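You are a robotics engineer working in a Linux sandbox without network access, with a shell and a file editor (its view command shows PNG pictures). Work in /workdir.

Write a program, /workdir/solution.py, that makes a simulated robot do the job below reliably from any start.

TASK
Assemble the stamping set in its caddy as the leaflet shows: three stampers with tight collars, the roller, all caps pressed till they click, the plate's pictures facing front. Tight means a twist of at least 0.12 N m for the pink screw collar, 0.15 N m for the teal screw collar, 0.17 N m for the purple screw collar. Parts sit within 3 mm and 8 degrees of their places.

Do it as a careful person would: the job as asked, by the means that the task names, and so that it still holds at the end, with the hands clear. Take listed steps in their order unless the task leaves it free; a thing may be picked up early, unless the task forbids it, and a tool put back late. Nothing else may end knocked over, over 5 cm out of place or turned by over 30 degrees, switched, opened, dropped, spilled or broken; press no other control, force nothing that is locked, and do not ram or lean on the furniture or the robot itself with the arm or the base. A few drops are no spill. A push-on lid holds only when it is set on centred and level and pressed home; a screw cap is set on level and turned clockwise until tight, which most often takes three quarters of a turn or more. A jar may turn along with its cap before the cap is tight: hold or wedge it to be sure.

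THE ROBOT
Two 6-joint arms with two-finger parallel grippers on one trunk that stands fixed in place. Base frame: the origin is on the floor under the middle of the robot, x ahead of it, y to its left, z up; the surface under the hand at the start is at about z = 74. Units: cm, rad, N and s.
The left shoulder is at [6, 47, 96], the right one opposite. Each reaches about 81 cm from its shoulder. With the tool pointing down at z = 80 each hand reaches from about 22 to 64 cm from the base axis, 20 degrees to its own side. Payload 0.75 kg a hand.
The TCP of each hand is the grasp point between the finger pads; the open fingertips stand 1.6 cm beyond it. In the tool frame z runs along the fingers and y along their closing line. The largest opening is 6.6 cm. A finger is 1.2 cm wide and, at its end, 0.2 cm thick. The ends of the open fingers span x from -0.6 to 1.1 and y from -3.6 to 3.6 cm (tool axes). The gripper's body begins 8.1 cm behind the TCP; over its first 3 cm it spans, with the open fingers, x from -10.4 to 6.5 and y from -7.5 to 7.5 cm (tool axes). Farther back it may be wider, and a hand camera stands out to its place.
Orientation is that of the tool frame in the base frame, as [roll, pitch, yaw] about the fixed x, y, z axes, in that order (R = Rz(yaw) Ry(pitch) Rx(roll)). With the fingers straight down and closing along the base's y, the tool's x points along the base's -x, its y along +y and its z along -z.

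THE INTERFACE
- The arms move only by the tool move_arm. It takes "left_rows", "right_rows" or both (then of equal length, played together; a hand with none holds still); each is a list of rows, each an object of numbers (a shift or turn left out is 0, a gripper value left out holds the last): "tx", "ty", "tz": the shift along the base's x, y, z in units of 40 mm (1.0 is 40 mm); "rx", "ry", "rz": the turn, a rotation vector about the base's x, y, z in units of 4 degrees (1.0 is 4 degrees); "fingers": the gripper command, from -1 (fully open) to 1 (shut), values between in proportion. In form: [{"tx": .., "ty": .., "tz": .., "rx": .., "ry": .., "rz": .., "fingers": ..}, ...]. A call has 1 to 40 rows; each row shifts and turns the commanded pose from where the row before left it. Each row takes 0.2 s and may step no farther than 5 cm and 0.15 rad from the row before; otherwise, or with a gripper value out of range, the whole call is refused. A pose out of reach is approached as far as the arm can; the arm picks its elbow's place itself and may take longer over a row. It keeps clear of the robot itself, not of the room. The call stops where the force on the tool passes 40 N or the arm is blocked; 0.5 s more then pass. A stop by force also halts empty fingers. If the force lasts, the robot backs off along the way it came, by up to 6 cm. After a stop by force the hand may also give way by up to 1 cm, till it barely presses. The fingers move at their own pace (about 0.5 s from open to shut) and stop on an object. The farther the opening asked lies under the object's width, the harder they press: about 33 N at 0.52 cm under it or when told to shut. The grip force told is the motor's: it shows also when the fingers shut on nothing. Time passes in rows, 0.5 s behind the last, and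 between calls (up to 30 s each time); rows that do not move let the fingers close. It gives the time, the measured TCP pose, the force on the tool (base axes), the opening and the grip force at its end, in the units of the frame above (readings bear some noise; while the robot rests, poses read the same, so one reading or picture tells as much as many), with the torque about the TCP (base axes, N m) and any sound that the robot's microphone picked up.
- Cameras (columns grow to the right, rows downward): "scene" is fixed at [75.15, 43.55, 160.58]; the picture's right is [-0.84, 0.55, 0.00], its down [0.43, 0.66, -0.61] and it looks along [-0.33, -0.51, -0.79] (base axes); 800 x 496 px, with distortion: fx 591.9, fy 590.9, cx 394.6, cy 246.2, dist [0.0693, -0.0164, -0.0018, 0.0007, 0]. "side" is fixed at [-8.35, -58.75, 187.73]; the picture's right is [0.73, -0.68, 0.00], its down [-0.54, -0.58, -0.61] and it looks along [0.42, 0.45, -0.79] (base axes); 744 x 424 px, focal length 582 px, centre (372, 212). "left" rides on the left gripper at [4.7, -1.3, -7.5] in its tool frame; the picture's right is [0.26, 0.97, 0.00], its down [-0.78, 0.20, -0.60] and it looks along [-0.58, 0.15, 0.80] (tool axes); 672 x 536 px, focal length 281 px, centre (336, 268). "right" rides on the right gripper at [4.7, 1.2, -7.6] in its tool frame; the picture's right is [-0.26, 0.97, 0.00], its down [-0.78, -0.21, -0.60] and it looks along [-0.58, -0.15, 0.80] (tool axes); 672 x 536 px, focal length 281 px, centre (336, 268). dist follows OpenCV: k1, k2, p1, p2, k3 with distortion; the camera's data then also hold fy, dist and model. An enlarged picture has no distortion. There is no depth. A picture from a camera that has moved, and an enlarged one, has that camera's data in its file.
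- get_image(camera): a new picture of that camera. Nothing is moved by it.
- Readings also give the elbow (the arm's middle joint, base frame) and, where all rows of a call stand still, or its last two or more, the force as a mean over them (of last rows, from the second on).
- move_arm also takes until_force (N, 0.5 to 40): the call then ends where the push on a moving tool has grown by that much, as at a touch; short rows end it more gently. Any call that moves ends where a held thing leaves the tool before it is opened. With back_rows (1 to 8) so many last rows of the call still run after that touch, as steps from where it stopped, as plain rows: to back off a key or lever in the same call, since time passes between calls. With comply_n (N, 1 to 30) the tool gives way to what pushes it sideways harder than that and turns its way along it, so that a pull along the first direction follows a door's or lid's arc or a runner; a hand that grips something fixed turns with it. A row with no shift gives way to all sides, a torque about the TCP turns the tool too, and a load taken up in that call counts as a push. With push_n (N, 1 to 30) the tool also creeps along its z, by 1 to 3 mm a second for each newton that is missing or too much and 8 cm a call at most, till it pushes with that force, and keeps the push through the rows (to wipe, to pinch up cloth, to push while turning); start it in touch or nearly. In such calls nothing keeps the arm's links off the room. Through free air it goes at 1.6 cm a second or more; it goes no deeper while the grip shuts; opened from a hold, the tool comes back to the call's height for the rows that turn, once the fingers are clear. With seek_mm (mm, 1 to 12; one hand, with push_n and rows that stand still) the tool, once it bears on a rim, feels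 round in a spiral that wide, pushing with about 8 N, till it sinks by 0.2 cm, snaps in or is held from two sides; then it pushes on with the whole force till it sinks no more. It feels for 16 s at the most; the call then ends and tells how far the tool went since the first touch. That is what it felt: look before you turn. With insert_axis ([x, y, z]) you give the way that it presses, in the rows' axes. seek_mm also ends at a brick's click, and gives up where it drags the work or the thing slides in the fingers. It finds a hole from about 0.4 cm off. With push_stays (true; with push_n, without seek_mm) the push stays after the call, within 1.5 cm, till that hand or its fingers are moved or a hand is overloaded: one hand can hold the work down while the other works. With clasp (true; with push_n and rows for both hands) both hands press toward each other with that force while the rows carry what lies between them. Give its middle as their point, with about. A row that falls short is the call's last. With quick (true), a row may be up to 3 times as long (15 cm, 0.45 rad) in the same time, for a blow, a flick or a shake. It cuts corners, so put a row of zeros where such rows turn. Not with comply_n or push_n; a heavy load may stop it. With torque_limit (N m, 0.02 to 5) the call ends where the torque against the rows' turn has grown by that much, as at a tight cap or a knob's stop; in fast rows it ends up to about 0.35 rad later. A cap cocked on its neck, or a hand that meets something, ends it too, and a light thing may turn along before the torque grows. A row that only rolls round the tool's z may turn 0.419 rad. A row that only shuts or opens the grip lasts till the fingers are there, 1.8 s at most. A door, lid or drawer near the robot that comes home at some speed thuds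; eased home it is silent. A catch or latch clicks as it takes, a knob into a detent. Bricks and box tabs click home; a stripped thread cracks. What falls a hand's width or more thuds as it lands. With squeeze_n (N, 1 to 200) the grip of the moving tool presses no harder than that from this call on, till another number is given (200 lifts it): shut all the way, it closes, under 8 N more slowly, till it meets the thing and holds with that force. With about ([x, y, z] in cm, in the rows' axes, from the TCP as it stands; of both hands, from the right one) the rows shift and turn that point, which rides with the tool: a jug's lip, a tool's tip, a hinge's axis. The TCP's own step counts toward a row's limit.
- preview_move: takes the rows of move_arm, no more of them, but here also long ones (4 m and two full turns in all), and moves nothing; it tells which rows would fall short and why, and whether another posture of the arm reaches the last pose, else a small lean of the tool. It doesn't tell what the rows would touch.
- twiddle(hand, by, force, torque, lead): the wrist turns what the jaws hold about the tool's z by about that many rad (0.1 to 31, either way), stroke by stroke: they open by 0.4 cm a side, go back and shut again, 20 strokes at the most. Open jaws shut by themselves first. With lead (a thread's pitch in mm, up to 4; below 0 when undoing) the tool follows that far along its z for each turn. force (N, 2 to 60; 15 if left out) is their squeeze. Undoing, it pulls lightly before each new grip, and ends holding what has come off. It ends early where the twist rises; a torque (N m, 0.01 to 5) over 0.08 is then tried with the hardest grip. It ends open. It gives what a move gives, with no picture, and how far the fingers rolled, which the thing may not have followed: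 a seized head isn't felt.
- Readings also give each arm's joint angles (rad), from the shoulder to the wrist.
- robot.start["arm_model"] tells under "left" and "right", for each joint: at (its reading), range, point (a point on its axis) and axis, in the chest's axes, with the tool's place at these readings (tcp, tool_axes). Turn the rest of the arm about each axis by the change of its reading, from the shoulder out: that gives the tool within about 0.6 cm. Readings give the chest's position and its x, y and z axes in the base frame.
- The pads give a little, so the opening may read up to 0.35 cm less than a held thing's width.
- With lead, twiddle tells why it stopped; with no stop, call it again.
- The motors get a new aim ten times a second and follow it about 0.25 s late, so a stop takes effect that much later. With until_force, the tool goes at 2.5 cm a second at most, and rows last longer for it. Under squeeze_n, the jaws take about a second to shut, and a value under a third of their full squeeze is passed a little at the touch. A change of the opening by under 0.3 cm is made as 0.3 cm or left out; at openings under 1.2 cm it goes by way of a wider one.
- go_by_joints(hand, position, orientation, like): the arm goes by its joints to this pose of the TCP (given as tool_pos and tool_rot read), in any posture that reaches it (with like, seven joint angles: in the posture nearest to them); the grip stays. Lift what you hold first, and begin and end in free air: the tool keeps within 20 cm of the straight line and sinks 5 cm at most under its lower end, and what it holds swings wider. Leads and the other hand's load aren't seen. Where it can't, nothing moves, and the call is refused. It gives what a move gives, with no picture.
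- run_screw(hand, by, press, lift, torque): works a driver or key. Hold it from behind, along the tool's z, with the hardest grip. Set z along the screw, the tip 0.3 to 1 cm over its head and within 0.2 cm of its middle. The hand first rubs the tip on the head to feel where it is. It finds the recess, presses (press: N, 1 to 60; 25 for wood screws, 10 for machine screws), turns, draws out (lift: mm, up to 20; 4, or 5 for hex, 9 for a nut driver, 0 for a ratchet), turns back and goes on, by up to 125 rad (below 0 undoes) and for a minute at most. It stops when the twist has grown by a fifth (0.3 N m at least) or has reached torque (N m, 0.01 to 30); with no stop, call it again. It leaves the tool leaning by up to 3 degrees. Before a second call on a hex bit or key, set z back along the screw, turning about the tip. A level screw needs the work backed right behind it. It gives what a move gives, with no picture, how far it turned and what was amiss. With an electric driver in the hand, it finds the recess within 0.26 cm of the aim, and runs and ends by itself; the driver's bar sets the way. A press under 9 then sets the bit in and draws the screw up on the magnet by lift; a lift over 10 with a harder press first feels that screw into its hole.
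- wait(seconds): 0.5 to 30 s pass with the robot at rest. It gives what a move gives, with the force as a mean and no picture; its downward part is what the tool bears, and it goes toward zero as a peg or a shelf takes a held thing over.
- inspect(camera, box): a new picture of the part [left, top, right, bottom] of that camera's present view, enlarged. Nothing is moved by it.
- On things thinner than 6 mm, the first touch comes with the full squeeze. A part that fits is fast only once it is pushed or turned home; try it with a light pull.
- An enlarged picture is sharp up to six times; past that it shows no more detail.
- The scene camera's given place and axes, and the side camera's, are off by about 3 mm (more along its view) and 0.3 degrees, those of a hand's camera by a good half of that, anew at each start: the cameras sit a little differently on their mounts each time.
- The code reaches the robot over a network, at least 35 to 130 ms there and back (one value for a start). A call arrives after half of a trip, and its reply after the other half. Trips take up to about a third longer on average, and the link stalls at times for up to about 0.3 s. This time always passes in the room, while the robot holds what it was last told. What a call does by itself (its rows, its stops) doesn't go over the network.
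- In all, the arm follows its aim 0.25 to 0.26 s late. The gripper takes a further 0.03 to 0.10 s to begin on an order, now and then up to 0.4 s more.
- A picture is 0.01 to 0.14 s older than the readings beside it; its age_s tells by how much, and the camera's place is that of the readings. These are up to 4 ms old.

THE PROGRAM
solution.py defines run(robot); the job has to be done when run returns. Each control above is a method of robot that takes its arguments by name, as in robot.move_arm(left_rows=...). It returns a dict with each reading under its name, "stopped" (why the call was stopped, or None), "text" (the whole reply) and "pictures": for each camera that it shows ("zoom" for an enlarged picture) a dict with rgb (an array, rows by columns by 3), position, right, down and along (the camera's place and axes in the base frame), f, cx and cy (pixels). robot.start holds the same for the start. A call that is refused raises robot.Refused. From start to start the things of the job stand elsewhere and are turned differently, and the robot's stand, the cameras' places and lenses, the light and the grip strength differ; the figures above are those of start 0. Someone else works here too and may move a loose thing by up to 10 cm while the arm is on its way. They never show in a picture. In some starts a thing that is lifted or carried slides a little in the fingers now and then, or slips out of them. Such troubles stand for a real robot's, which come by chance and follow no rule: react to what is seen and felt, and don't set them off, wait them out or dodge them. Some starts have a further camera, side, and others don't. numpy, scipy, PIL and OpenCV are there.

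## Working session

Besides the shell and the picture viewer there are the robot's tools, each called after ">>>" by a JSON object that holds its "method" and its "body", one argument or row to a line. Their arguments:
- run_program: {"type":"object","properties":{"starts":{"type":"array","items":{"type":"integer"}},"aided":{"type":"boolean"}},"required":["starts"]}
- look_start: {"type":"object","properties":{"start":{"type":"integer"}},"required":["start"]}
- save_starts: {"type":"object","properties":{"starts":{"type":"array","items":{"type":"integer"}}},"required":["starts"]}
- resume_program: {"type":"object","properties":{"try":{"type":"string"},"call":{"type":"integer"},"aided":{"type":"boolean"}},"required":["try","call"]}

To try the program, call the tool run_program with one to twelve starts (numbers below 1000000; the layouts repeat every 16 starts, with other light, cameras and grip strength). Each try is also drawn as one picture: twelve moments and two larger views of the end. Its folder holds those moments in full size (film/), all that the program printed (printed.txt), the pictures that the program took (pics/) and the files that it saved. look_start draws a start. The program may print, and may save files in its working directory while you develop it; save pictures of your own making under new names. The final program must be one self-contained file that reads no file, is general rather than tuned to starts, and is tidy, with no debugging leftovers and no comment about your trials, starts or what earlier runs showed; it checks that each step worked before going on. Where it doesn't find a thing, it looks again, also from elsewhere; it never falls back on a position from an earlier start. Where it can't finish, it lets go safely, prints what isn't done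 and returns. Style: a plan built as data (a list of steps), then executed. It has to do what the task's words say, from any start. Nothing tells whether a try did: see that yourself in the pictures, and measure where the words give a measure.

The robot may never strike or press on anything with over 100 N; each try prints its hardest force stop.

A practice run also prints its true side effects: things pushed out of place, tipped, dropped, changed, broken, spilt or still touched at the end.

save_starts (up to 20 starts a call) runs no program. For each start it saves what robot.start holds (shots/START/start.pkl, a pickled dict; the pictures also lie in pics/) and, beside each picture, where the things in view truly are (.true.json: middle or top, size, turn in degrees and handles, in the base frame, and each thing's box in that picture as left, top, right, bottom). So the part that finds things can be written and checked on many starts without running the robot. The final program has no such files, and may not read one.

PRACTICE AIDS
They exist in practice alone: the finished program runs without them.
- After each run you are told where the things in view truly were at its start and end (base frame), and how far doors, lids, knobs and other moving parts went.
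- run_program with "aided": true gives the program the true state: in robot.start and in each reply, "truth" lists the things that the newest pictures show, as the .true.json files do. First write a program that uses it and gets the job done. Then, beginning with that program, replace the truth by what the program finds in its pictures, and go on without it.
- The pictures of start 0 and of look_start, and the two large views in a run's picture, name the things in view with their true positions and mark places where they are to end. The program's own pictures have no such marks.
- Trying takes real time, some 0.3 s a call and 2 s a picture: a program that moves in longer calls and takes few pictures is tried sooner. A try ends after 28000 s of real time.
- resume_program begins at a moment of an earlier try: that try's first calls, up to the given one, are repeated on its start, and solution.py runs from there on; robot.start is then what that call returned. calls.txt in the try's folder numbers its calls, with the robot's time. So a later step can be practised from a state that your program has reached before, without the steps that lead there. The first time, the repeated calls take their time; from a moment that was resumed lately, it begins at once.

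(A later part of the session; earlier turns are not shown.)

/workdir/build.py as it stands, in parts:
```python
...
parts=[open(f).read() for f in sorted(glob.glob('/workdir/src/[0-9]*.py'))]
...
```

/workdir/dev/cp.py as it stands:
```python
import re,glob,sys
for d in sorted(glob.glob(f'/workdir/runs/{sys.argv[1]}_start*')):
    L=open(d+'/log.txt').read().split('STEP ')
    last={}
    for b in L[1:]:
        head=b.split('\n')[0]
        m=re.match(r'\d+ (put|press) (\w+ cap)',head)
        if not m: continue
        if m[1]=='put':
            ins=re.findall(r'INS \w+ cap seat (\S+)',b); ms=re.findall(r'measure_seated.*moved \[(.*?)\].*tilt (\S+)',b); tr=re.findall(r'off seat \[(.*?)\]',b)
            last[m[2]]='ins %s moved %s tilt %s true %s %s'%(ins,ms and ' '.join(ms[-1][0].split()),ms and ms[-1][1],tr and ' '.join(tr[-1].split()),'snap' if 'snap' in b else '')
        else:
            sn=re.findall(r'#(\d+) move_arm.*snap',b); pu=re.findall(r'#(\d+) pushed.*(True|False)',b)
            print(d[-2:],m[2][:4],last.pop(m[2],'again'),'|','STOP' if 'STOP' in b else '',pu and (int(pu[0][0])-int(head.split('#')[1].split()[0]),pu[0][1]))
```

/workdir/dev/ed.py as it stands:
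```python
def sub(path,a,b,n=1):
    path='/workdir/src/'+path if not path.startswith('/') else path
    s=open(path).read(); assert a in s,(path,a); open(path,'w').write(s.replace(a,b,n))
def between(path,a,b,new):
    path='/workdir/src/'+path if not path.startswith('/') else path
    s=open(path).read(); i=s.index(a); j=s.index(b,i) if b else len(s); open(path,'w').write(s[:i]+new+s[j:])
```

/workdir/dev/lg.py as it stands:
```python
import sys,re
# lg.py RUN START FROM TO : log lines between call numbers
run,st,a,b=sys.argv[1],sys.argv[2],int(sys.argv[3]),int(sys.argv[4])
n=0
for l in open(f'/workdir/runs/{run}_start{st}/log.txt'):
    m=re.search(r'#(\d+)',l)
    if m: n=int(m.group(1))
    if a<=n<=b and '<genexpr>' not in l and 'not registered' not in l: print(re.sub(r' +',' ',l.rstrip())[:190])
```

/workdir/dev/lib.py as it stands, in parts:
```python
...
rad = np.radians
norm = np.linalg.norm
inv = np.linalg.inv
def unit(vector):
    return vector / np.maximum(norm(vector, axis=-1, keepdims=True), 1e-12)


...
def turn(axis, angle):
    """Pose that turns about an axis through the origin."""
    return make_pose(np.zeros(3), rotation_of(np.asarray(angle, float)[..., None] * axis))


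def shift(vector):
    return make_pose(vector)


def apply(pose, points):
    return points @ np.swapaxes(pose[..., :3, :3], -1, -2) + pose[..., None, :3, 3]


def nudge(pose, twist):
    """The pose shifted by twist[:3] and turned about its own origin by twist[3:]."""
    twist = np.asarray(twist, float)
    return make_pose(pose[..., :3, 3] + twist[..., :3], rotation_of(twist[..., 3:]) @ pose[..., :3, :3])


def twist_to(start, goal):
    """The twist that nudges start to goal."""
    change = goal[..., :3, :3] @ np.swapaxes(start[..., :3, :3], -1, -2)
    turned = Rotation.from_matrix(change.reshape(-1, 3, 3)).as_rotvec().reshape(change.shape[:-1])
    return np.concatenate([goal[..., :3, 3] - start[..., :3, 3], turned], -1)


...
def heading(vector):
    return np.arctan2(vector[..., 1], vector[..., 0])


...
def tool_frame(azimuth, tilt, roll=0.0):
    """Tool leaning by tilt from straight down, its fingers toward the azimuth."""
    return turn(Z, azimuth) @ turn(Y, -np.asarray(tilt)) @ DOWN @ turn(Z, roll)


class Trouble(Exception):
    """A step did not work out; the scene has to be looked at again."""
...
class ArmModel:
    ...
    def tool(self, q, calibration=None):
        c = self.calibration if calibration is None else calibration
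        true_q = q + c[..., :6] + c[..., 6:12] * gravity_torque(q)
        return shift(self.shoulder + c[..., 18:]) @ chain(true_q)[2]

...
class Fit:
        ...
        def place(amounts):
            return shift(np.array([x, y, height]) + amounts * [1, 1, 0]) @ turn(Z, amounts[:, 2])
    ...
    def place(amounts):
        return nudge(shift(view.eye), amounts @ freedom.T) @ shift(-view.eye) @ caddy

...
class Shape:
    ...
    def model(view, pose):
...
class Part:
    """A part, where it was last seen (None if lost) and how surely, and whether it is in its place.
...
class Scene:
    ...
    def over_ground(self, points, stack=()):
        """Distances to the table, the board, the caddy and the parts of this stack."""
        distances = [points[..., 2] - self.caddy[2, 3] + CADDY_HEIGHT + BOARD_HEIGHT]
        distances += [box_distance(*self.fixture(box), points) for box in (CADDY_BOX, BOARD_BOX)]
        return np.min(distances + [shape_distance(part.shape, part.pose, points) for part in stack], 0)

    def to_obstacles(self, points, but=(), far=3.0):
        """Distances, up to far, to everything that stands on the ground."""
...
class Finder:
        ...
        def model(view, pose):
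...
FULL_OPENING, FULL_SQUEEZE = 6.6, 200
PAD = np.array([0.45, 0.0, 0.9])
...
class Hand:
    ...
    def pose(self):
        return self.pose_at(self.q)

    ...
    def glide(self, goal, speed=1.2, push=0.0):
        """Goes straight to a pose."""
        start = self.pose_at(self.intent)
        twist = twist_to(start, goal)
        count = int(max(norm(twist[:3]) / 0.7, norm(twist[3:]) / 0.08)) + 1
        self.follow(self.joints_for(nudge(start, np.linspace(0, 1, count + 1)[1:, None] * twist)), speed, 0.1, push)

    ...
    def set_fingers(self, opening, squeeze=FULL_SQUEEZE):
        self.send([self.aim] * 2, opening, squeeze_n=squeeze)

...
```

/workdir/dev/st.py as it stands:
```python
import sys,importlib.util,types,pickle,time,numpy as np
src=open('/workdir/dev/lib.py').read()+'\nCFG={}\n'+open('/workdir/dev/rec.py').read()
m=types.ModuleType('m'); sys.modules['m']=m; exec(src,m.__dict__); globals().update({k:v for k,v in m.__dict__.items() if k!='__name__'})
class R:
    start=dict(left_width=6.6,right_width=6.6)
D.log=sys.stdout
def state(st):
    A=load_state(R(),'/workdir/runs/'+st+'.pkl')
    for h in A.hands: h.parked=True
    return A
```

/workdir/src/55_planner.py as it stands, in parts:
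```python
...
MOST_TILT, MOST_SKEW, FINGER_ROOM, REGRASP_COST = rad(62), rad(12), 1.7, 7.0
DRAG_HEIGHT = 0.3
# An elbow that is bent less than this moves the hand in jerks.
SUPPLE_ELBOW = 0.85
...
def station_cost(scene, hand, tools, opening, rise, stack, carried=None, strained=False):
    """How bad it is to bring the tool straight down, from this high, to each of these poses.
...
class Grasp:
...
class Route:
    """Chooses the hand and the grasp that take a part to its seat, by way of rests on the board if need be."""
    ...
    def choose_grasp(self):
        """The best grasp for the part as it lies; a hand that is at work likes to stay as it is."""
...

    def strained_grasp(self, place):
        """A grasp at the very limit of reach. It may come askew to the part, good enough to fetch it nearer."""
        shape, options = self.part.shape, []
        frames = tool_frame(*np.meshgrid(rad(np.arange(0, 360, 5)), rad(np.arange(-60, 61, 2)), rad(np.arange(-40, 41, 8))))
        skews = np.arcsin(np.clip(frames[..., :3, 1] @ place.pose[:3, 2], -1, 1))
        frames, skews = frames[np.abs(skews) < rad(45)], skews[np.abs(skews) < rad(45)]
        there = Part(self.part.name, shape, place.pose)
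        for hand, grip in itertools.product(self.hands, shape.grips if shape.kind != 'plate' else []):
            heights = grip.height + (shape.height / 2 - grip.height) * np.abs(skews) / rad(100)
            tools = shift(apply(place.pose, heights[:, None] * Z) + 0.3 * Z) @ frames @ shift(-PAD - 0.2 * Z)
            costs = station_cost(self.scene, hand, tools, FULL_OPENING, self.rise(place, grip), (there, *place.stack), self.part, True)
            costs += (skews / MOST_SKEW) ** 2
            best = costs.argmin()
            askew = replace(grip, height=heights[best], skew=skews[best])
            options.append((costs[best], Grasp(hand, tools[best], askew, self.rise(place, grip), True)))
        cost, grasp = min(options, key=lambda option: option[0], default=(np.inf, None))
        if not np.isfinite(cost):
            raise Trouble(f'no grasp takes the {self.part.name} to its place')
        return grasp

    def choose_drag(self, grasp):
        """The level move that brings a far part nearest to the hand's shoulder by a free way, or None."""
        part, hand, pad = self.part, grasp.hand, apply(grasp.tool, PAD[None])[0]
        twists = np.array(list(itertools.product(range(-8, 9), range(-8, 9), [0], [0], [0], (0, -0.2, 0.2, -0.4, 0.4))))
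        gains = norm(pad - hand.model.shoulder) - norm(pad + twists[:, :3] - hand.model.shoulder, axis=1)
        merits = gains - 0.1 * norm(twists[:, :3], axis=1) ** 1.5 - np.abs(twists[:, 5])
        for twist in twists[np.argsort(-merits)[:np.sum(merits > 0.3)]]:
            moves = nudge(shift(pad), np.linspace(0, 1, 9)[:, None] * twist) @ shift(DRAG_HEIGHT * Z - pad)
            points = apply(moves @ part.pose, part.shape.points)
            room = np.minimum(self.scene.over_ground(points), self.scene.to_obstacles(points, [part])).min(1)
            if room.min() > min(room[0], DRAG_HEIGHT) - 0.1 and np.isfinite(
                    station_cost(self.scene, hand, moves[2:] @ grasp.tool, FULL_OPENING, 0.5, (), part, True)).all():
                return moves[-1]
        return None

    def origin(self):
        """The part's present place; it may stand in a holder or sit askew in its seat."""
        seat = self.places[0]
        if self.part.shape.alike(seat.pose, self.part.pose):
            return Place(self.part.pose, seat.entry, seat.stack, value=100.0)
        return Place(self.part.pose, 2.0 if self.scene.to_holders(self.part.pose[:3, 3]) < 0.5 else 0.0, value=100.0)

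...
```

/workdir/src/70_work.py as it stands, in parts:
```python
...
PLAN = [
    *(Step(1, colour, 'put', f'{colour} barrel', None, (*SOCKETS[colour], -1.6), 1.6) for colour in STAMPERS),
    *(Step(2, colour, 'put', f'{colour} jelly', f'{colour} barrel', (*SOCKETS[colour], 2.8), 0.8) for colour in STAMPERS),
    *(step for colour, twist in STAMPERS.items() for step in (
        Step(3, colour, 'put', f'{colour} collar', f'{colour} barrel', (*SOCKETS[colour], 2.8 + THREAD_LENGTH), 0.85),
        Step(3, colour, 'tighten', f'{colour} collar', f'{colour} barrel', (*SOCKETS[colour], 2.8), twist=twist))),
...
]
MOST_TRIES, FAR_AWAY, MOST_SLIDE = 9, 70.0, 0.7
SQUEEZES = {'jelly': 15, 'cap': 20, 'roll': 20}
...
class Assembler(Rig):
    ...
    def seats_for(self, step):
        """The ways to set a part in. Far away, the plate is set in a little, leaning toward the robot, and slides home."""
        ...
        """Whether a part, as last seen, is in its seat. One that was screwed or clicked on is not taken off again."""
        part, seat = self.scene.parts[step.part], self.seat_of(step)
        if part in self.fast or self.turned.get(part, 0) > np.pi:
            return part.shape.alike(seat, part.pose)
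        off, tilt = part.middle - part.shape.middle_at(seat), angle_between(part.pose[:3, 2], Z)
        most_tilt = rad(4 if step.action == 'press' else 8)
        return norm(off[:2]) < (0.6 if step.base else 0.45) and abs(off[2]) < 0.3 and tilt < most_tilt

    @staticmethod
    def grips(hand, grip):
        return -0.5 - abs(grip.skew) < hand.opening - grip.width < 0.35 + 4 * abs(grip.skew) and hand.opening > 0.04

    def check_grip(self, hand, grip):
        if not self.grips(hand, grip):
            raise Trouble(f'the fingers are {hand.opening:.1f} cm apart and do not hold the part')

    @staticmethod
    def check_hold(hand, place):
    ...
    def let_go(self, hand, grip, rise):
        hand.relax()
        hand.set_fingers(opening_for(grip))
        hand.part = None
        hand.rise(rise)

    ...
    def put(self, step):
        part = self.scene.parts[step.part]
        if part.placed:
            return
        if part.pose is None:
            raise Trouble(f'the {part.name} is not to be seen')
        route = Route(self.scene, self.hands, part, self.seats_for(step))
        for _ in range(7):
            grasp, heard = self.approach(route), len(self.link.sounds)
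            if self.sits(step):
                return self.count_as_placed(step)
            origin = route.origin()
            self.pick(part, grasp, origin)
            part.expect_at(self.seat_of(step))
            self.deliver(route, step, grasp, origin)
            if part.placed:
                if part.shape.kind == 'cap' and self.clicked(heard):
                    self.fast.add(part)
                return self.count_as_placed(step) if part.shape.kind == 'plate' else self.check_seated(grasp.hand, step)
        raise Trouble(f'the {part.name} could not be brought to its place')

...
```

```bash
cd /workdir; grep -H "skew" runs/*/log.txt | cut -c6-150 | sed 's/  */ /g' | head -40
```

```text
023_start12/log.txt: grasp left tilt 50 az -25 camz -0.8 q [-0.7 1.22 0.72 0.54 0.39 -0.7 ] h0.9 skew -39 rise 3.4 66 8.5s
023_start12/log.txt: grasp left tilt 50 az -25 camz -0.8 q [-0.7 1.22 0.72 0.54 0.39 -0.7 ] h0.9 skew -39 rise 3.4 66 0.2s
023_start12/log.txt: grasp left tilt 51 az -25 camz -0.8 q [-0.7 1.22 0.74 0.6 0.35 -0.76] h0.9 skew -25 rise 3.5 66 8.9s
023_start12/log.txt: grasp left tilt 51 az -40 camz -0.8 q [-0.62 1.22 0.74 -0.2 0.29 0.22] h0.9 skew -40 rise 3.5 66 0.2s
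023_start2/log.txt: grasp right tilt 48 az 15 camz -0.7 q [ 0.82 1.16 0.85 -0.93 0.54 1.22] h0.9 skew 29 rise 3.5 66 8.9s
023_start2/log.txt: grasp right tilt 48 az 20 camz -0.7 q [ 0.8 1.14 0.88 -0.88 0.46 1.11] h0.9 skew 34 rise 3.3 66 0.3s
023_start2/log.txt: grasp right tilt 46 az 15 camz -0.7 q [ 0.81 1.16 0.83 -0.86 0.56 1.15] h0.9 skew 9 rise 3.5 66 0.4s
023_start2/log.txt: grasp right tilt 48 az 15 camz -0.7 q [ 0.81 1.15 0.87 -0.94 0.53 1.23] h0.9 skew 8 rise 3.5 66 0.4s
024_start32/log.txt: grasp left tilt 10 az -25 camz -0.2 q [-0.7 0.8 1.23 0.04 0.91 -0.28] h1.8 skew -25 rise 2.9 1 27.5s
024_start32/log.txt: grasp left tilt 15 az -50 camz -0.3 q [-0.69 0.76 1.32 -0.08 0.78 0.24] h1.6 skew 37 rise 2.8 1 25.7s
024_start32/log.txt: grasp left tilt 42 az -125 camz -0.7 q [-0.52 1.11 0.79 -0.76 1.36 1.88] h1.6 skew -31 rise 2.8 1 14.2s
024_start32/log.txt: grasp left tilt 16 az -55 camz -0.3 q [-0.68 0.74 1.37 -0.13 0.73 0.37] h1.6 skew 43 rise 2.9 1 17.5s
024_start32/log.txt: grasp left tilt 48 az -125 camz -0.7 q [-0.49 1.14 0.77 -0.86 1.4 1.92] h1.6 skew -31 rise 2.9 1 30.4s
024_start32/log.txt: grasp left tilt 16 az -55 camz -0.3 q [-0.67 0.77 1.32 -0.13 0.76 0.38] h1.6 skew 46 rise 2.8 1 10.0s
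024_start36/log.txt: grasp right tilt 43 az -10 camz 0.7 q [ 0.72 1.19 0.74 -0.74 0.86 -1.81] h0.9 skew 42 rise 3.7 66 68.3s
024_start37/log.txt: grasp left tilt 14 az -100 camz -0.2 q [-0.79 0.71 1.38 -0.29 0.9 1.05] h1.1 skew 44 rise 3.2 66 39.7s
024_start37/log.txt: grasp left tilt 18 az -100 camz -0.3 q [-0.78 0.69 1.44 -0.39 0.84 1.14] h0.6 skew 44 rise 3.3 66 12.1s
024_start37/log.txt: grasp left tilt 17 az -100 camz 0.3 q [-0.77 0.69 1.45 -0.36 0.85 -2.02] h0.6 skew 44 rise 3.3 66 14.3s
024_start37/log.txt: grasp left tilt 17 az -100 camz 0.3 q [-0.77 0.69 1.45 -0.36 0.85 -2.02] h0.6 skew 44 rise 3.3 66 9.8s
024_start37/log.txt: grasp left tilt 17 az -100 camz 0.3 q [-0.77 0.68 1.45 -0.36 0.85 -2.01] h0.6 skew 38 rise 3.2 66 14.4s
024_start37/log.txt: grasp left tilt 18 az -105 camz -0.3 q [-0.76 0.7 1.43 -0.4 0.88 1.24] h1.1 skew 40 rise 3.3 66 39.1s
024_start37/log.txt: grasp left tilt 14 az -100 camz -0.2 q [-0.81 0.7 1.4 -0.28 0.89 1.04] h0.6 skew 46 rise 3.3 66 6.8s
024_start37/log.txt: grasp left tilt 12 az -100 camz -0.2 q [-0.82 0.71 1.38 -0.25 0.92 1.01] h0.6 skew 45 rise 3.3 66 10.8s
024_start37/log.txt: grasp left tilt 9 az -100 camz -0.2 q [-0.83 0.73 1.34 -0.19 0.96 0.96] h0.6 skew 35 rise 3.3 66 7.3s
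024_start37/log.txt: grasp left tilt 18 az -105 camz -0.3 q [-0.77 0.7 1.43 -0.4 0.87 1.23] h0.6 skew 30 rise 3.3 66 11.2s
024_start37/log.txt: grasp left tilt 16 az -105 camz -0.3 q [-0.78 0.7 1.42 -0.36 0.88 1.2 ] h0.6 skew 41 rise 3.2 66 9.9s
024_start37/log.txt: grasp left tilt 9 az -100 camz -0.2 q [-0.83 0.73 1.34 -0.2 0.96 0.96] h0.6 skew 34 rise 3.2 66 13.3s
024_start37/log.txt: grasp left tilt 18 az -105 camz 0.3 q [-0.75 0.69 1.46 -0.4 0.86 -1.88] h0.6 skew 31 rise 3.3 66 14.2s
024_start37/log.txt: grasp left tilt 18 az -105 camz 0.3 q [-0.75 0.69 1.46 -0.4 0.86 -1.88] h0.6 skew 31 rise 3.3 66 9.6s
024_start37/log.txt: grasp left tilt 19 az -45 camz -0.3 q [-0.79 0.54 1.76 -0.04 0.48 -0.05] h1.6 skew -46 rise 2.8 66 15.0s
024_start37/log.txt: grasp left tilt 20 az -40 camz -0.3 q [-0.82 0.54 1.77 0.05 0.48 -0.24] h1.6 skew -49 rise 2.9 66 4.5s
024_start37/log.txt: grasp left tilt 6 az -160 camz -0.1 q [-0.67 1.03 0.85 -0.14 1.3 2.11] h1.8 skew 17 rise 2.9 66 2.7s
024_start39/log.txt: grasp left tilt 12 az 180 camz 0.2 q [-1.02 0.73 1.52 -0.1 1.02 -0.79] h1.8 skew -30 rise 2.9 66 15.4s
024_start39/log.txt: grasp left tilt 0 az 0 camz 0.0 q [-0.79 0.49 1.99 0.1 0.66 -2.34] h1.6 skew -31 rise 2.9 66 14.8s
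024_start40/log.txt: grasp right tilt 12 az 30 camz -0.2 q [ 0.78 1.1 0.62 -0.05 1.22 0.29] h0.9 skew -44 rise 3.6 66 20.5s
025_start39/log.txt: grasp left tilt 6 az 180 camz -0.1 q [-1.08 0.68 1.61 -0.02 0.92 2.25] h1.8 skew -28 rise 3.0 66 11.2s
025_start39/log.txt: grasp left tilt 2 az 95 camz -0.0 q [-0.8 0.5 1.97 0.13 0.7 -2.37] h1.6 skew -30 rise 3.0 66 11.2s
026_start36/log.txt: grasp right tilt 43 az -10 camz 0.7 q [ 0.72 1.19 0.74 -0.74 0.86 -1.8 ] h0.9 skew 42 rise 3.7 66 35.4s
027_start48/log.txt: grasp right tilt 0 az 0 camz 0.0 q [ 0.89 0.77 1.39 -0.02 0.99 0.02] h1.8 skew 49 rise 2.9 66 27.6s
027_start48/log.txt: grasp right tilt 0 az 0 camz 0.0 q [ 0.9 0.75 1.43 -0.01 0.96 -0.58] h1.6 skew -0 rise 2.8 66 22.4s
```

```bash
cd /workdir; grep -H "skew" runs/0[3-4]*/log.txt runs/027*/log.txt runs/028*/log.txt runs/029*/log.txt| cut -c6-150 | sed 's/  */ /g' | head -30; for r in 034_start76 026_start28 024_start28 023_start12; do [ -f runs/$r/log.txt ] && python dev/lg.py ${r%_*} ${r#*start} 0 150 | head -24; done
```

```text
030_start50/log.txt: grasp right tilt 44 az 10 camz -0.7 q [ 0.83 1.2 0.71 -0.77 0.7 1.4 ] h1.1 skew -12 rise 3.5 66 10.5s
030_start50/log.txt: grasp right tilt 44 az 10 camz -0.7 q [ 0.83 1.21 0.69 -0.76 0.71 1.39] h1.1 skew -12 rise 3.4 66 1.4s
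030_start50/log.txt: grasp right tilt 46 az 15 camz -0.7 q [ 0.82 1.17 0.8 -0.82 0.58 1.25] h1.2 skew -15 rise 3.5 66 10.2s
030_start50/log.txt: grasp right tilt 44 az 10 camz -0.7 q [ 0.83 1.16 0.8 -0.81 0.66 1.31] h1.0 skew -5 rise 3.5 66 1.9s
031_start12/log.txt: grasp left tilt 48 az -25 camz -0.7 q [-0.7 1.22 0.71 0.49 0.42 -1.07] h1.3 skew 21 rise 3.4 66 9.6s
031_start12/log.txt: grasp left tilt 48 az -25 camz -0.7 q [-0.7 1.22 0.71 0.49 0.42 -1.07] h1.3 skew 21 rise 3.4 66 0.8s
031_start12/log.txt: grasp left tilt 48 az -30 camz -0.7 q [-0.68 1.21 0.72 0.32 0.38 -0.7 ] h1.3 skew 22 rise 3.8 66 0.8s
031_start12/log.txt: grasp left tilt 48 az -25 camz -0.7 q [-0.7 1.21 0.72 0.5 0.42 -0.94] h1.2 skew 19 rise 3.5 66 0.8s
031_start12/log.txt: grasp left tilt 48 az -25 camz -0.7 q [-0.7 1.21 0.72 0.5 0.42 -0.94] h1.0 skew 8 rise 4.0 66 0.9s
031_start12/log.txt: grasp left tilt 48 az -25 camz -0.7 q [-0.7 1.21 0.74 0.51 0.41 -0.81] h1.2 skew 15 rise 3.5 66 0.8s
032_start36/log.txt: grasp right tilt 38 az -5 camz 0.6 q [ 0.65 1.17 0.74 -0.55 0.82 -1.64] h3.9 skew 25 rise 3.4 66 10.5s
034_start66/log.txt: grasp right tilt 44 az 15 camz -0.7 q [ 0.81 1.16 0.8 -0.74 0.61 1.32] h1.1 skew -14 rise 3.6 57 17.5s
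034_start66/log.txt: grasp right tilt 46 az 15 camz -0.7 q [ 0.82 1.16 0.81 -0.81 0.58 1.38] h1.2 skew -17 rise 3.6 57 2.8s
034_start76/log.txt: grasp left tilt 50 az -25 camz -0.7 q [-0.7 1.21 0.75 0.57 0.37 -1.15] h1.3 skew 22 rise 3.2 66 46.5s
034_start76/log.txt: grasp left tilt 50 az -25 camz -0.7 q [-0.7 1.21 0.74 0.57 0.37 -1.15] h1.3 skew 23 rise 3.3 66 3.0s
040_start82/log.txt: grasp right tilt 44 az 10 camz -0.7 q [ 0.83 1.2 0.72 -0.78 0.7 1.41] h1.1 skew -11 rise 3.5 66 49.6s
040_start82/log.txt: grasp right tilt 46 az 15 camz -0.7 q [ 0.82 1.17 0.81 -0.82 0.58 1.39] h1.2 skew -17 rise 3.4 66 2.0s
040_start92/log.txt: grasp left tilt 50 az -25 camz -0.7 q [-0.7 1.21 0.74 0.58 0.37 -1.02] h1.4 skew 28 rise 3.5 66 49.5s
040_start92/log.txt: grasp left tilt 52 az -40 camz -0.8 q [-0.62 1.21 0.77 -0.23 0.25 -0.03] h1.6 skew 43 rise 3.5 66 0.9s
027_start48/log.txt: grasp right tilt 0 az 0 camz 0.0 q [ 0.89 0.77 1.39 -0.02 0.99 0.02] h1.8 skew 49 rise 2.9 66 27.6s
027_start48/log.txt: grasp right tilt 0 az 0 camz 0.0 q [ 0.9 0.75 1.43 -0.01 0.96 -0.58] h1.6 skew -0 rise 2.8 66 22.4s
027_start48/log.txt: grasp right tilt 0 az 0 camz 0.0 q [ 0.9 0.74 1.44 -0.02 0.96 -0.58] h1.6 skew 2 rise 2.8 66 20.6s
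027_start50/log.txt: grasp right tilt 48 az 15 camz -0.7 q [ 0.82 1.15 0.85 -0.91 0.54 1.2 ] h0.9 skew 30 rise 3.5 66 24.0s
027_start50/log.txt: grasp right tilt 48 az 15 camz -0.7 q [ 0.82 1.16 0.85 -0.91 0.54 1.2 ] h0.9 skew 29 rise 3.4 66 0.8s
027_start50/log.txt: grasp right tilt 46 az 20 camz -0.7 q [ 0.79 1.16 0.83 -0.76 0.49 0.98] h0.9 skew 25 rise 3.5 66 0.5s
027_start50/log.txt: grasp right tilt 46 az 20 camz -0.7 q [ 0.79 1.15 0.85 -0.77 0.49 0.99] h0.9 skew 24 rise 3.4 66 0.4s
027_start50/log.txt: grasp right tilt 46 az 20 camz -0.7 q [ 0.79 1.16 0.83 -0.75 0.49 0.97] h0.9 skew 19 rise 3.5 66 0.4s
027_start50/log.txt: grasp right tilt 46 az 20 camz -0.7 q [ 0.79 1.16 0.83 -0.75 0.49 0.98] h0.9 skew 19 rise 3.4 66 0.4s
027_start50/log.txt: grasp right tilt 46 az 20 camz -0.7 q [ 0.79 1.16 0.83 -0.75 0.49 0.97] h0.9 skew 18 rise 3.4 66 1.1s
027_start50/log.txt: grasp right tilt 46 az 20 camz -0.7 q [ 0.79 1.15 0.83 -0.76 0.49 0.98] h0.9 skew 17 rise 3.4 66 0.4s
 #61 survey 170s caddy [53.46 -1.42 77.2 ] leaflet [69.75 1.35]
 teal barrel [66.41 4. 75.61] s0.77 az 14 err [ 0.15 -0.08 0.01] tilt 91/87
STEP 1 put teal barrel #61 t72
 grasp left tilt 50 az -25 camz -0.7 q [-0.7 1.21 0.75 0.57 0.37 -1.15] h1.3 skew 22 rise 3.2 66 46.5s
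 #67 locate s0.77 [66.44 4. 75.63] err [ 0.18 -0.08 0.03] tilt 90/87
 grasp left tilt 50 az -25 camz -0.7 q [-0.7 1.21 0.74 0.57 0.37 -1.15] h1.3 skew 23 rise 3.3 66 3.0s
 #73 locate s0.77 [66.47 4.04 75.65] err [ 0.21 -0.04 0.05] tilt 90/87
 #81 held s0.72 sup0.59 w3.02 foot [ 1.85 -0.37 0.46] err [ 0.28 -0.13 0.07] tilt 87/86
 #83 held s0.82 sup0.77 w3.02 foot [ 1.87 -0.33 0.47] err [ 0.3 -0.08 0.01] tilt 86/86
 place rest [43.94 23.98 76.29] up [0. 1. 0.05] v9.9 left tilt 43 az 82 camz -0.7 q [-0.8 0.88 1.34 0.6 1.44 -2.42]
 #88 held s0.69 sup0.78 w3.02 foot [ 1.87 -0.33 0.47] err [0.05 0.21 0.03] tilt 87/87
 land 1 [ 0.14 -0.11 0.11] trim [ 1. -2. 3. -4. -2. 4.]
 #91 held s0.00 sup0.00 w3.02 foot [ 1.87 -0.33 0.47] err [0. 0.18 0.1 ] tilt 87/86
 #91 insert from [ 0.14 -0.11 0.56] [ 0.2 -0.5 0.3] true [ 0.12 -0.29 0.47]
 #92 INS teal barrel rest 0.25 F [-7. 6. 7.] | 35 d26,-11
 grasp left tilt 50 az -95 camz 0.8 q [-0.09 0.69 1.89 -1.12 0.99 -0.88] h4.4 rise 3.3 66 1.1s
 #101 locate s0.89 [43.46 26.24 76.46] err [-0. 0.06 0.06] tilt 87/87
 grasp left tilt 50 az -91 camz 0.8 q [-0.09 0.67 1.97 -1.23 0.93 -0.68] h4.4 rise 3.3 66 0.6s
 #107 locate s0.94 [43.43 26.23 76.5 ] err [-0.03 0.05 0.1 ] tilt 86/87
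 #115 held s0.96 sup0.97 w3.26 foot [3.29 0.04 4.35] err [0. 0. 0.13] tilt 86/87
 #117 held s0.96 sup0.97 w3.26 foot [3.3 0.04 4.34] err [-0.03 0.01 0.13] tilt 86/87
 place seat left tilt 38 az 1 camz -0.6 q [-0.95 0.97 0.98 0.72 0.88 -1.39]
 #122 held s0.67 sup0.61 w3.26 foot [3.28 0.08 4.44] err [-0.02 -0.06 0.12] tilt 1/1 dyaw -0
 #131 held s0.76 sup0.65 w3.26 foot [3.28 0.08 4.43] err [0.06 0.01 0.1 ] tilt 0/1 dyaw -0
 restate True left [0. 0. 0. 0. 0. 0.] -> [-1. -1. 2. 0. 1. -1.]
 restate True right [0. 0. 0. 0. 0. 0.] -> [ 0. 1. -1. 0. 5. -1.]
 restate True left [ 4. 1. -2. 1. -1. 1.] -> [ 4. 2. -3. 1. -0. 1.]
 restate True left [ 1. -1. 2. -2. -3. 1.] -> [ 0. -0. 1. -0. -1. -0.]
 restate True left [-0. -1. 11. 0. -1. -5.] -> [-0. -1. 10. 0. -0. -5.]
 restate True left [ 3. -3. 13. -11. -12. 11.] -> [ 4. -1. 4. -11. -10. 9.]
 restate True left [ 1. 2. -1. 3. -0. 2.] -> [2. 2. 2. 3. 1. 1.]
 restate True left [ -0. 5. -11. 2. 4. 5.] -> [ -1. 6. -12. 2. 4. 4.]
 restate True left [-1. -8. 4. 3. 4. -1.] -> [-2. -8. 5. 3. 4. -2.]
 restate True right [-4. 4. -3. -2. 3. -7.] -> [-4. 4. -5. -3. 4. -6.]
 restate True right [-2. 0. 2. 5. 1. -4.] -> [-1. 0. 4. 3. -0. -1.]
 restate True right [-0. 1. -1. -1. 2. 4.] -> [-0. 1. -0. -1. 2. 4.]
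 restate True right [ 1. -5. 11. 3. -8. -3.] -> [-0. -1. 3. 4. -5. -3.]
 restate True right [-1. 2. -3. -2. 4. -4.] -> [-1. 1. -2. -2. 3. -4.]
 restate True right [ 1. 1. -1. -5. -2. -3.] -> [ 1. 2. -2. -3. -5. -6.]
 restate True right [ 1. -2. -3. 1. 6. -1.] -> [ 2. -2. -2. 1. 6. 1.]
 #61 survey 19s caddy [53.22 -2.33 77.2 ] leaflet [69.94 1.41]
 teal barrel [66.15 3.09 75.59] s0.77 az 14 err [ 0.13 -0.09 -0.01] tilt 89/87
STEP 1 put teal barrel #61 t68
 grasp left tilt 50 az -25 camz -0.8 q [-0.7 1.22 0.72 0.54 0.39 -0.7 ] h0.9 skew -39 rise 3.4 66 8.5s
 restate True left [ 5. 1. -1. -4. -4. 8.] -> [ 5. 2. -3. -2. -5. 6.]
 #67 locate s0.73 [66.08 3.02 75.59] err [ 0.06 -0.15 -0.01] tilt 88/87
 grasp left tilt 50 az -25 camz -0.8 q [-0.7 1.22 0.72 0.54 0.39 -0.7 ] h0.9 skew -39 rise 3.4 66 0.2s
 land 2 [-0.04 -0.07 0.04] trim [ 3. 1. -2. -4. 0. 8.]grep: runs/028*/log.txt: No such file or directory
```

```bash
cd /workdir/dev; python - <<'E'
from ed import *
f='/workdir/src/55_planner.py'
between(f,"    def strained_grasp(self, place):","    def choose_drag(self, grasp):",'''    def strained_grasp(self, place):
        """A grasp at the very limit of reach. It may come askew to the part, good enough to fetch it nearer."""
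        shape = self.part.shape
        frames = tool_frame(*np.meshgrid(rad(np.arange(0, 360, 5)), rad(np.arange(-60, 61, 2)), rad(np.arange(-40, 41, 8))))
        skews = np.arcsin(np.clip(frames[..., :3, 1] @ place.pose[:3, 2], -1, 1))
        frames, skews = frames[np.abs(skews) < rad(45)], skews[np.abs(skews) < rad(45)]
        stack = (Part(self.part.name, shape, place.pose), *place.stack)
        for short in (0.2, 0.5, 0.8, 1.1):
            options = []
            for hand, grip in itertools.product(self.hands, shape.grips if shape.kind != 'plate' else []):
                heights, rise = grip.height + (shape.height / 2 - grip.height) * np.abs(skews) / rad(100), self.rise(place, grip)
                tools = shift(apply(place.pose, heights[:, None] * Z) + 0.3 * Z) @ frames @ shift(-PAD - short * Z)
                costs = station_cost(self.scene, hand, tools, FULL_OPENING, rise, stack, self.part, True) + (skews / MOST_SKEW) ** 2
                best = costs.argmin()
                options.append((costs[best], Grasp(hand, tools[best], replace(grip, height=heights[best], skew=skews[best]), rise, True)))
            cost, grasp = min(options, key=lambda option: option[0], default=(np.inf, None))
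            if np.isfinite(cost):
                return grasp
        raise Trouble(f'no grasp takes the {self.part.name} to its place')

''')
between(f,"    def choose_drag(self, grasp):","    def origin(self):",'''    def choose_drag(self, grasp):
        """The level move that brings a far part nearest to the hand's shoulder by a free way, and its pose then; or None."""
        part, hand, pad = self.part, grasp.hand, apply(grasp.tool, PAD[None])[0]
        if not grasp.strained or norm(pad - hand.model.shoulder) < FAR_AWAY:
            return None
        squared = shift(pad) @ turn(unit(np.cross(grasp.tool[:3, 1], part.pose[:3, 2])), grasp.grip.skew) @ shift(-pad) @ part.pose
        twists = np.array(list(itertools.product(range(-8, 9), range(-8, 9), [0], [0], [0], (0, -0.2, 0.2, -0.4, 0.4))))
        gains = norm(pad - hand.model.shoulder) - norm(pad + twists[:, :3] - hand.model.shoulder, axis=1)
        merits = gains - 0.1 * norm(twists[:, :3], axis=1) ** 1.5 - np.abs(twists[:, 5])
        for twist in twists[np.argsort(-merits)[:np.sum(merits > 0.3)]]:
            moves = nudge(shift(pad), np.linspace(0, 1, 9)[:, None] * twist) @ shift(DRAG_HEIGHT * Z - pad)
            points = apply(moves @ squared, part.shape.points)
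            room = np.minimum(self.scene.over_ground(points), self.scene.to_obstacles(points, [part])).min(1)
            if room.min() > min(room[0], DRAG_HEIGHT) - 0.1 and np.isfinite(
                    station_cost(self.scene, hand, moves[2:] @ grasp.tool, FULL_OPENING, 0.5, (), part, True)).all():
                return moves[-1], shift(-DRAG_HEIGHT * Z) @ moves[-1] @ squared
        return None

''')
sub(f,"DRAG_HEIGHT = 0.3\n","FAR_AWAY, DRAG_HEIGHT = 70.0, 0.3\n")
f='/workdir/src/70_work.py'
sub(f,"MOST_TRIES, FAR_AWAY, MOST_SLIDE = 9, 70.0, 0.7","MOST_TRIES, MOST_SLIDE = 9, 0.7")
sub(f,'''    @staticmethod
    def come_down(hand, tool, rise):''','''    def drag(self, part, grasp, move, pose):
        """Draws a part that is barely within reach over the ground, so that it cannot drop from so poor a grasp."""
        hand = grasp.hand
        self.come_down(hand, grasp.tool, grasp.rise)
        hand.set_fingers(0.0, SQUEEZES.get(part.shape.kind, FULL_SQUEEZE))
        self.check_grip(hand, grasp.grip)
        goal, part.tumbled = move @ hand.pose, True
        hand.rise(DRAG_HEIGHT)
        hand.glide(goal, 0.5)
        hand.rise(-DRAG_HEIGHT)
        part.pose = pose
        self.let_go(hand, grasp.grip, grasp.rise)

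    @staticmethod
    def come_down(hand, tool, rise):''')
sub(f,'''            origin = route.origin()
''','''            if dragging := route.choose_drag(grasp):
                self.drag(part, grasp, *dragging)
                continue
            origin = route.origin()
''')
E
cd ..; python build.py; cd dev; cat > t3.py <<'E'
from st import *
for dx,dy in((0,0),(.37,-.13),(0,-1.5),(0.5,-1.5)):
    A=state('040_start92/state1_61'); p=A.scene.parts['teal barrel']; step=PLAN[1]
    R=Route(A.scene,A.hands,p,A.seats_for(step))
    p.pose=shift([dx,dy,0])@p.pose
    g=R.choose_grasp(); t=time.time(); d,pose=R.choose_drag(g); print(twist_to(g.tool,d@g.tool),time.time()-t,apply(inv(p.pose)@g.tool,PAD[None]))
    p.pose=pose; print(p.middle,np.degrees(heading(p.pose[:3,2]))); R.choose_grasp()
E
python t3.py
```

```text
  grasp left tilt 50 az -25 camz -0.7 q [-0.7   1.21  0.74  0.58  0.37 -1.02] h1.4 skew 28 rise 3.5 66 10.5s
[-0.05  7.93  0.3   0.   -0.    0.2 ] 0.9418494701385498 [[-0.43  0.1   1.27]]
[66.06 11.21 75.73] -1.1102406558395543
  grasp left tilt 41 az -17 camz 0.6 q [-0.59  1.18  0.75  0.38  0.54  2.25] h4.4  rise 3.4 66 0.0s
  grasp left tilt 50 az -30 camz -0.7 q [-0.67  1.22  0.73  0.35  0.33 -0.73] h1.5 skew 32 rise 3.5 66 9.6s
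[-1.06  7.94  0.3  -0.    0.    0.2 ] 0.7075979709625244 [[-0.43  0.11  1.36]]
[65.42 11.01 75.75] -5.772371405792272
  grasp left tilt 42 az -20 camz -0.6 q [-0.58  1.15  0.79  0.33  0.49 -0.78] h4.4  rise 3.4 66 0.0s
  grasp left tilt 50 az -30 camz -0.7 q [-0.7   1.21  0.73  0.4   0.35 -0.93] h1.3 skew 26 rise 3.5 66 10.9s
[-0.07  7.94  0.3  -0.   -0.    0.2 ] 0.8423576354980469 [[-0.83  0.43  0.94]]
[66.07  9.71 75.83] 1.2557202827362517
  grasp left tilt 44 az -10 camz -0.7 q [-0.67  1.1   0.91  0.73  0.52 -1.19] h1.0 skew 4 rise 4.1 66 2.3s
  grasp left tilt 52 az -35 camz -0.7 q [-0.67  1.22  0.74  0.17  0.27 -0.64] h1.4 skew 31 rise 3.5 66 10.9s
[-1.14  7.86  0.3   0.   -0.    0.4 ] 0.7794513702392578 [[-0.81  0.48  1.05]]
[65.61  9.95 75.88] 8.109642995157506
  grasp left tilt 48 az 0 camz -0.7 q [-0.73  1.14  0.87  0.95  0.65 -1.39] h1.0 skew 8 rise 4.3 66 2.5s
```

```bash
cd /workdir; grep -h "heard" runs/040_start*/log.txt runs/034_start*/log.txt | sed 's/.*heard/heard/; s/[0-9.]\+/N/g' | sort | uniq -c | sort -rn | head; python dev/lg.py 040 89 0 3000 | grep -n -A28 "put pink cap" | cut -c1-170; python dev/cp.py 040 | head -60
```

```text
     87 heard: snap
272:STEP 16 put pink cap #1101 t1701
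273- grasp right tilt 30 az -48 camz -0.5 q [ 0.8 0.38 2.37 -0.95 0.68 2.49] h1.3 rise 2.3 1 0.7s
274- #1107 locate s0.98 [ 32.88 -34.43 75.87] err [ 0.11 -0.1 0.07] tilt 0/0
275- grasp right tilt 30 az -48 camz -0.5 q [ 0.8 0.37 2.37 -0.96 0.68 2.5 ] h1.3 rise 2.3 1 0.7s
276- #1111 locate s0.98 [ 32.93 -34.4 75.85] err [ 0.17 -0.08 0.05] tilt 0/0
277- #1117 held s0.97 sup0.98 w2.85 foot [ 0.89 -0. 2.03] err [ 0.29 -0.14 -0.01] tilt 1/1
278- #1119 held s0.99 sup1.00 w2.81 foot [ 0.88 -0.01 2.02] err [ 0.23 -0.26 0.04] tilt 2/1
279- place seat right tilt 28 az 69 camz -0.5 q [ 0.84 0.89 1. 0.23 0.8 -0.44]
280- #1124 held s0.99 sup1.00 w2.81 foot [ 0.93 -0.02 2.02] err [ 0.02 0.08 -0.02] tilt 0/1
281- #1124 stray pink collar s0.87 sup0.90 moved [0.04 0.1 0.03] err [0.02 0.1 0.03] tilt 1/0
282- #1129 held s0.96 sup0.93 w2.81 foot [ 0.92 -0.01 2. ] err [0.02 0.17 0.02] tilt 0/1
283- #1129 stray pink collar s0.95 sup0.96 moved [0.07 0.1 0.02] err [0.05 0.11 0.02] tilt 1/0
284- #1129 insert from [-0.04 -0.05 1.25] [-0.3 0.1 -0.1] true [-0.06 -0.22 1.23]
285- #1131 INS pink cap seat 0.01 F [-4. -5. 4.] | -9 d-2,-7 | 11 d2,6
286- #1133 move_arm heard: snap
287- #1136 measure_seated pink cap s0.96 sup0.94 moved [0.04 0.02 0.06] err [0.01 0.02 0.02] tilt 0/0
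288- => truth [46.6, 3.3, 82.3] tilt 0 yaw 26.0 off seat [0.03 0.01 0.03]
289-STEP 17 press pink cap #1136 t1753
290- => truth [46.6, 3.3, 82.3] tilt 0 yaw 26.0 off seat [0.03 0.01 0.2 ]
291-STEP 18 put handle #1136 t1753
292- grasp right tilt 43 az 91 camz 0.7 q [-0.27 0.94 1.28 0.74 1.29 0.93] h7.4 rise 3.2 1 0.3s
293- #1142 locate s0.90 [ 56. -44.67 76.03] err [0.23 0.16 0.13] tilt 80/80
294- grasp right tilt 43 az 91 camz 0.7 q [-0.27 0.93 1.29 0.74 1.28 0.94] h7.4 rise 3.2 1 0.9s
295- land 2 [ 0.16 -0.1 0.26] trim [ 3. 4. -5. 2. 5. 2.]
296- #1148 locate s0.90 [ 56.03 -44.79 76.23] err [0.26 0.04 0.33] tilt 80/80
297- #1154 held s0.88 sup0.91 w1.44 foot [ 5. -0.12 6.87] err [0.28 0.03 0.27] tilt 80/80
298- #1156 held s0.92 sup0.94 w1.44 foot [ 5.02 -0.14 6.88] err [0.27 0.02 0.3 ] tilt 80/80
299- place seat right tilt 38 az 85 camz -0.6 q [ 0.41 0.54 1.74 0.92 0.76 -1.7 ]
300- #1161 held s0.94 sup0.98 w1.44 foot [ 5.24 -0.01 7.28] slide 0.5 err [0.02 0.01 0.05] tilt 1/1
80 purp ins ['0.06'] moved 0.05 -0.02 0.02 tilt 0/0 true -0.11 0.01 0.03  |  (17, 'True')
80 teal ins ['-0.00'] moved 0.04 -0. -0. tilt 0/0 true 0.01 0.01 0.03  |  (13, 'True')
80 pink ins ['0.23'] moved 0.05 0.06 0.23 tilt 1/10 true 0.23 0.31 0.14  |  (19, 'True')
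80 end  ins ['-0.11'] moved 0.06 -0.04 -0.04 tilt 0/0 true -0.13 0.01 -0.1 snap |  []
81 purp ins ['0.09'] moved 0.07 0.01 0.03 tilt 0/0 true 0. 0.1 0.03  |  (13, 'True')
81 teal ins ['-0.04'] moved 0. -0. 0.02 tilt 0/0 true -0. 0.1 0.03  |  (17, 'True')
81 pink ins ['0.04'] moved -0.01 0.03 0.07 tilt 0/0 true -0.01 -0. -0.06  |  (17, 'True')
81 end  ins ['-0.04'] moved -0.03 -0.03 0.01 tilt 0/0 true 0.01 -0. -0.1  |  (13, 'True')
82 purp ins ['0.33'] moved 0.02 -0.05 0.01 tilt 0/0 true 0.02 -0.02 0.03  |  (13, 'True')
82 teal ins ['-0.02'] moved 0.07 -0.06 -0. tilt 1/0 true 0.1 -0.02 0.03  |  (19, 'True')
82 pink ins ['0.23'] moved 0.01 -0.05 0.03 tilt 1/0 true -0. -0.02 -0.06  |  (17, 'True')
82 end  ins ['0.03'] moved -0.02 -0.05 0.02 tilt 0/0 true 0.03 0.08 -0.1  |  (17, 'True')
83 purp ins ['0.03'] moved 0.04 -0.03 0. tilt 0/0 true -0.16 -0.02 0.03  |  (13, 'True')
83 teal ins ['0.02'] moved 0.02 0.01 -0. tilt 0/0 true -0.15 -0.02 0.03  |  (13, 'True')
83 pink ins ['0.25'] moved 0.06 0.01 0.04 tilt 0/0 true -0.12 -0.02 -0.06  |  (21, 'True')
83 end  ins ['0.01'] moved -0.01 -0.01 -0.01 tilt 0/0 true -0.08 -0.02 -0.1  |  (13, 'True')
84 purp ins ['0.09'] moved 0.02 0.07 0.06 tilt 1/0 true -0.12 0.11 0.03  |  (13, 'True')
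84 teal ins ['0.01'] moved 0.04 0.07 0.01 tilt 1/0 true 0.02 0.11 0.03  |  (17, 'True')
84 pink ins ['0.09'] moved -0.12 -0. -0.01 tilt 1/0 true -0.04 0.11 -0.06  |  (17, 'True')
84 end  ins ['-0.01'] moved 0.02 0.01 -0.01 tilt 0/0 true -0.16 0.11 -0.1  |  (13, 'True')
85 purp ins ['0.05'] moved 0.03 0.01 0.01 tilt 0/0 true -0.09 -0. 0.03  |  (21, 'True')
85 teal ins ['0.06'] moved -0. -0.04 0.02 tilt 0/0 true -0.01 -0. 0.03  |  (13, 'True')
85 pink ins ['0.33'] moved -0. 0.25 0.23 tilt 6/12 true -0.02 0.5 0.14  |  (22, 'True')
85 end  ins ['-0.03'] moved 0.03 0.03 -0.01 tilt 0/0 true 0.02 -0. -0.1  |  (15, 'True')
86 purp ins ['0.20'] moved 0.06 0.01 0. tilt 0/0 true -0.1 0.1 0.03  |  (13, 'True')
86 teal ins ['0.23'] moved 0.04 0.06 0. tilt 1/0 true -0.1 0.1 0.03  |  (19, 'True')
86 pink ins ['0.51', '0.06'] moved -0.07 0.04 0. tilt 1/0 true -0.11 0.2 0.03  |  (17, 'True')
86 end  ins ['-0.01'] moved 0.02 0.03 -0.03 tilt 0/0 true -0.09 0.2 -0.1  |  (13, 'True')
89 purp ins ['-0.04'] moved 0.02 -0.04 0. tilt 0/0 true -0.11 0.01 0.03  |  (17, 'True')
89 teal ins ['0.06'] moved 0.02 0. 0.03 tilt 0/0 true 0.01 0.01 0.03  |  (16, 'True')
89 pink ins ['0.01'] moved 0.04 0.02 0.06 tilt 0/0 true 0.03 0.01 0.03 snap |  []
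89 end  ins ['0.02'] moved -0.08 0.01 -0.01 tilt 0/0 true -0.13 0.01 -0.1  |  (13, 'True')
90 purp ins ['0.40'] moved -0.01 -0.06 -0. tilt 1/0 true -0.19 -0. 0.03  |  (17, 'True')
90 teal ins ['0.06'] moved 0.01 -0.09 0.02 tilt 1/0 true -0.01 -0. 0.03  |  (17, 'True')
90 pink ins ['-0.30'] moved 0.08 0.03 0.05 tilt 1/0 true 0.08 -0. -0.06  |  (17, 'True')
90 end  ins ['0.05'] moved -0. -0.01 0. tilt 0/0 true -0.18 -0. -0.1  |  (13, 'True')
95 purp ins ['0.09'] moved 0.01 -0.06 -0.03 tilt 1/0 true -0.11 0.01 0.03  |  (17, 'True')
95 teal ins ['0.34'] moved -0.01 0.05 0.01 tilt 0/0 true 0.01 0.01 0.03  |  (13, 'True')
95 pink ins [] moved [] tilt [] true -0.07 0.41 0.14  |  (13, 'True')
95 end  ins ['-0.01'] moved -0.01 -0.04 -0.02 tilt 0/0 true -0.13 0.01 -0.1  |  (13, 'True')
```

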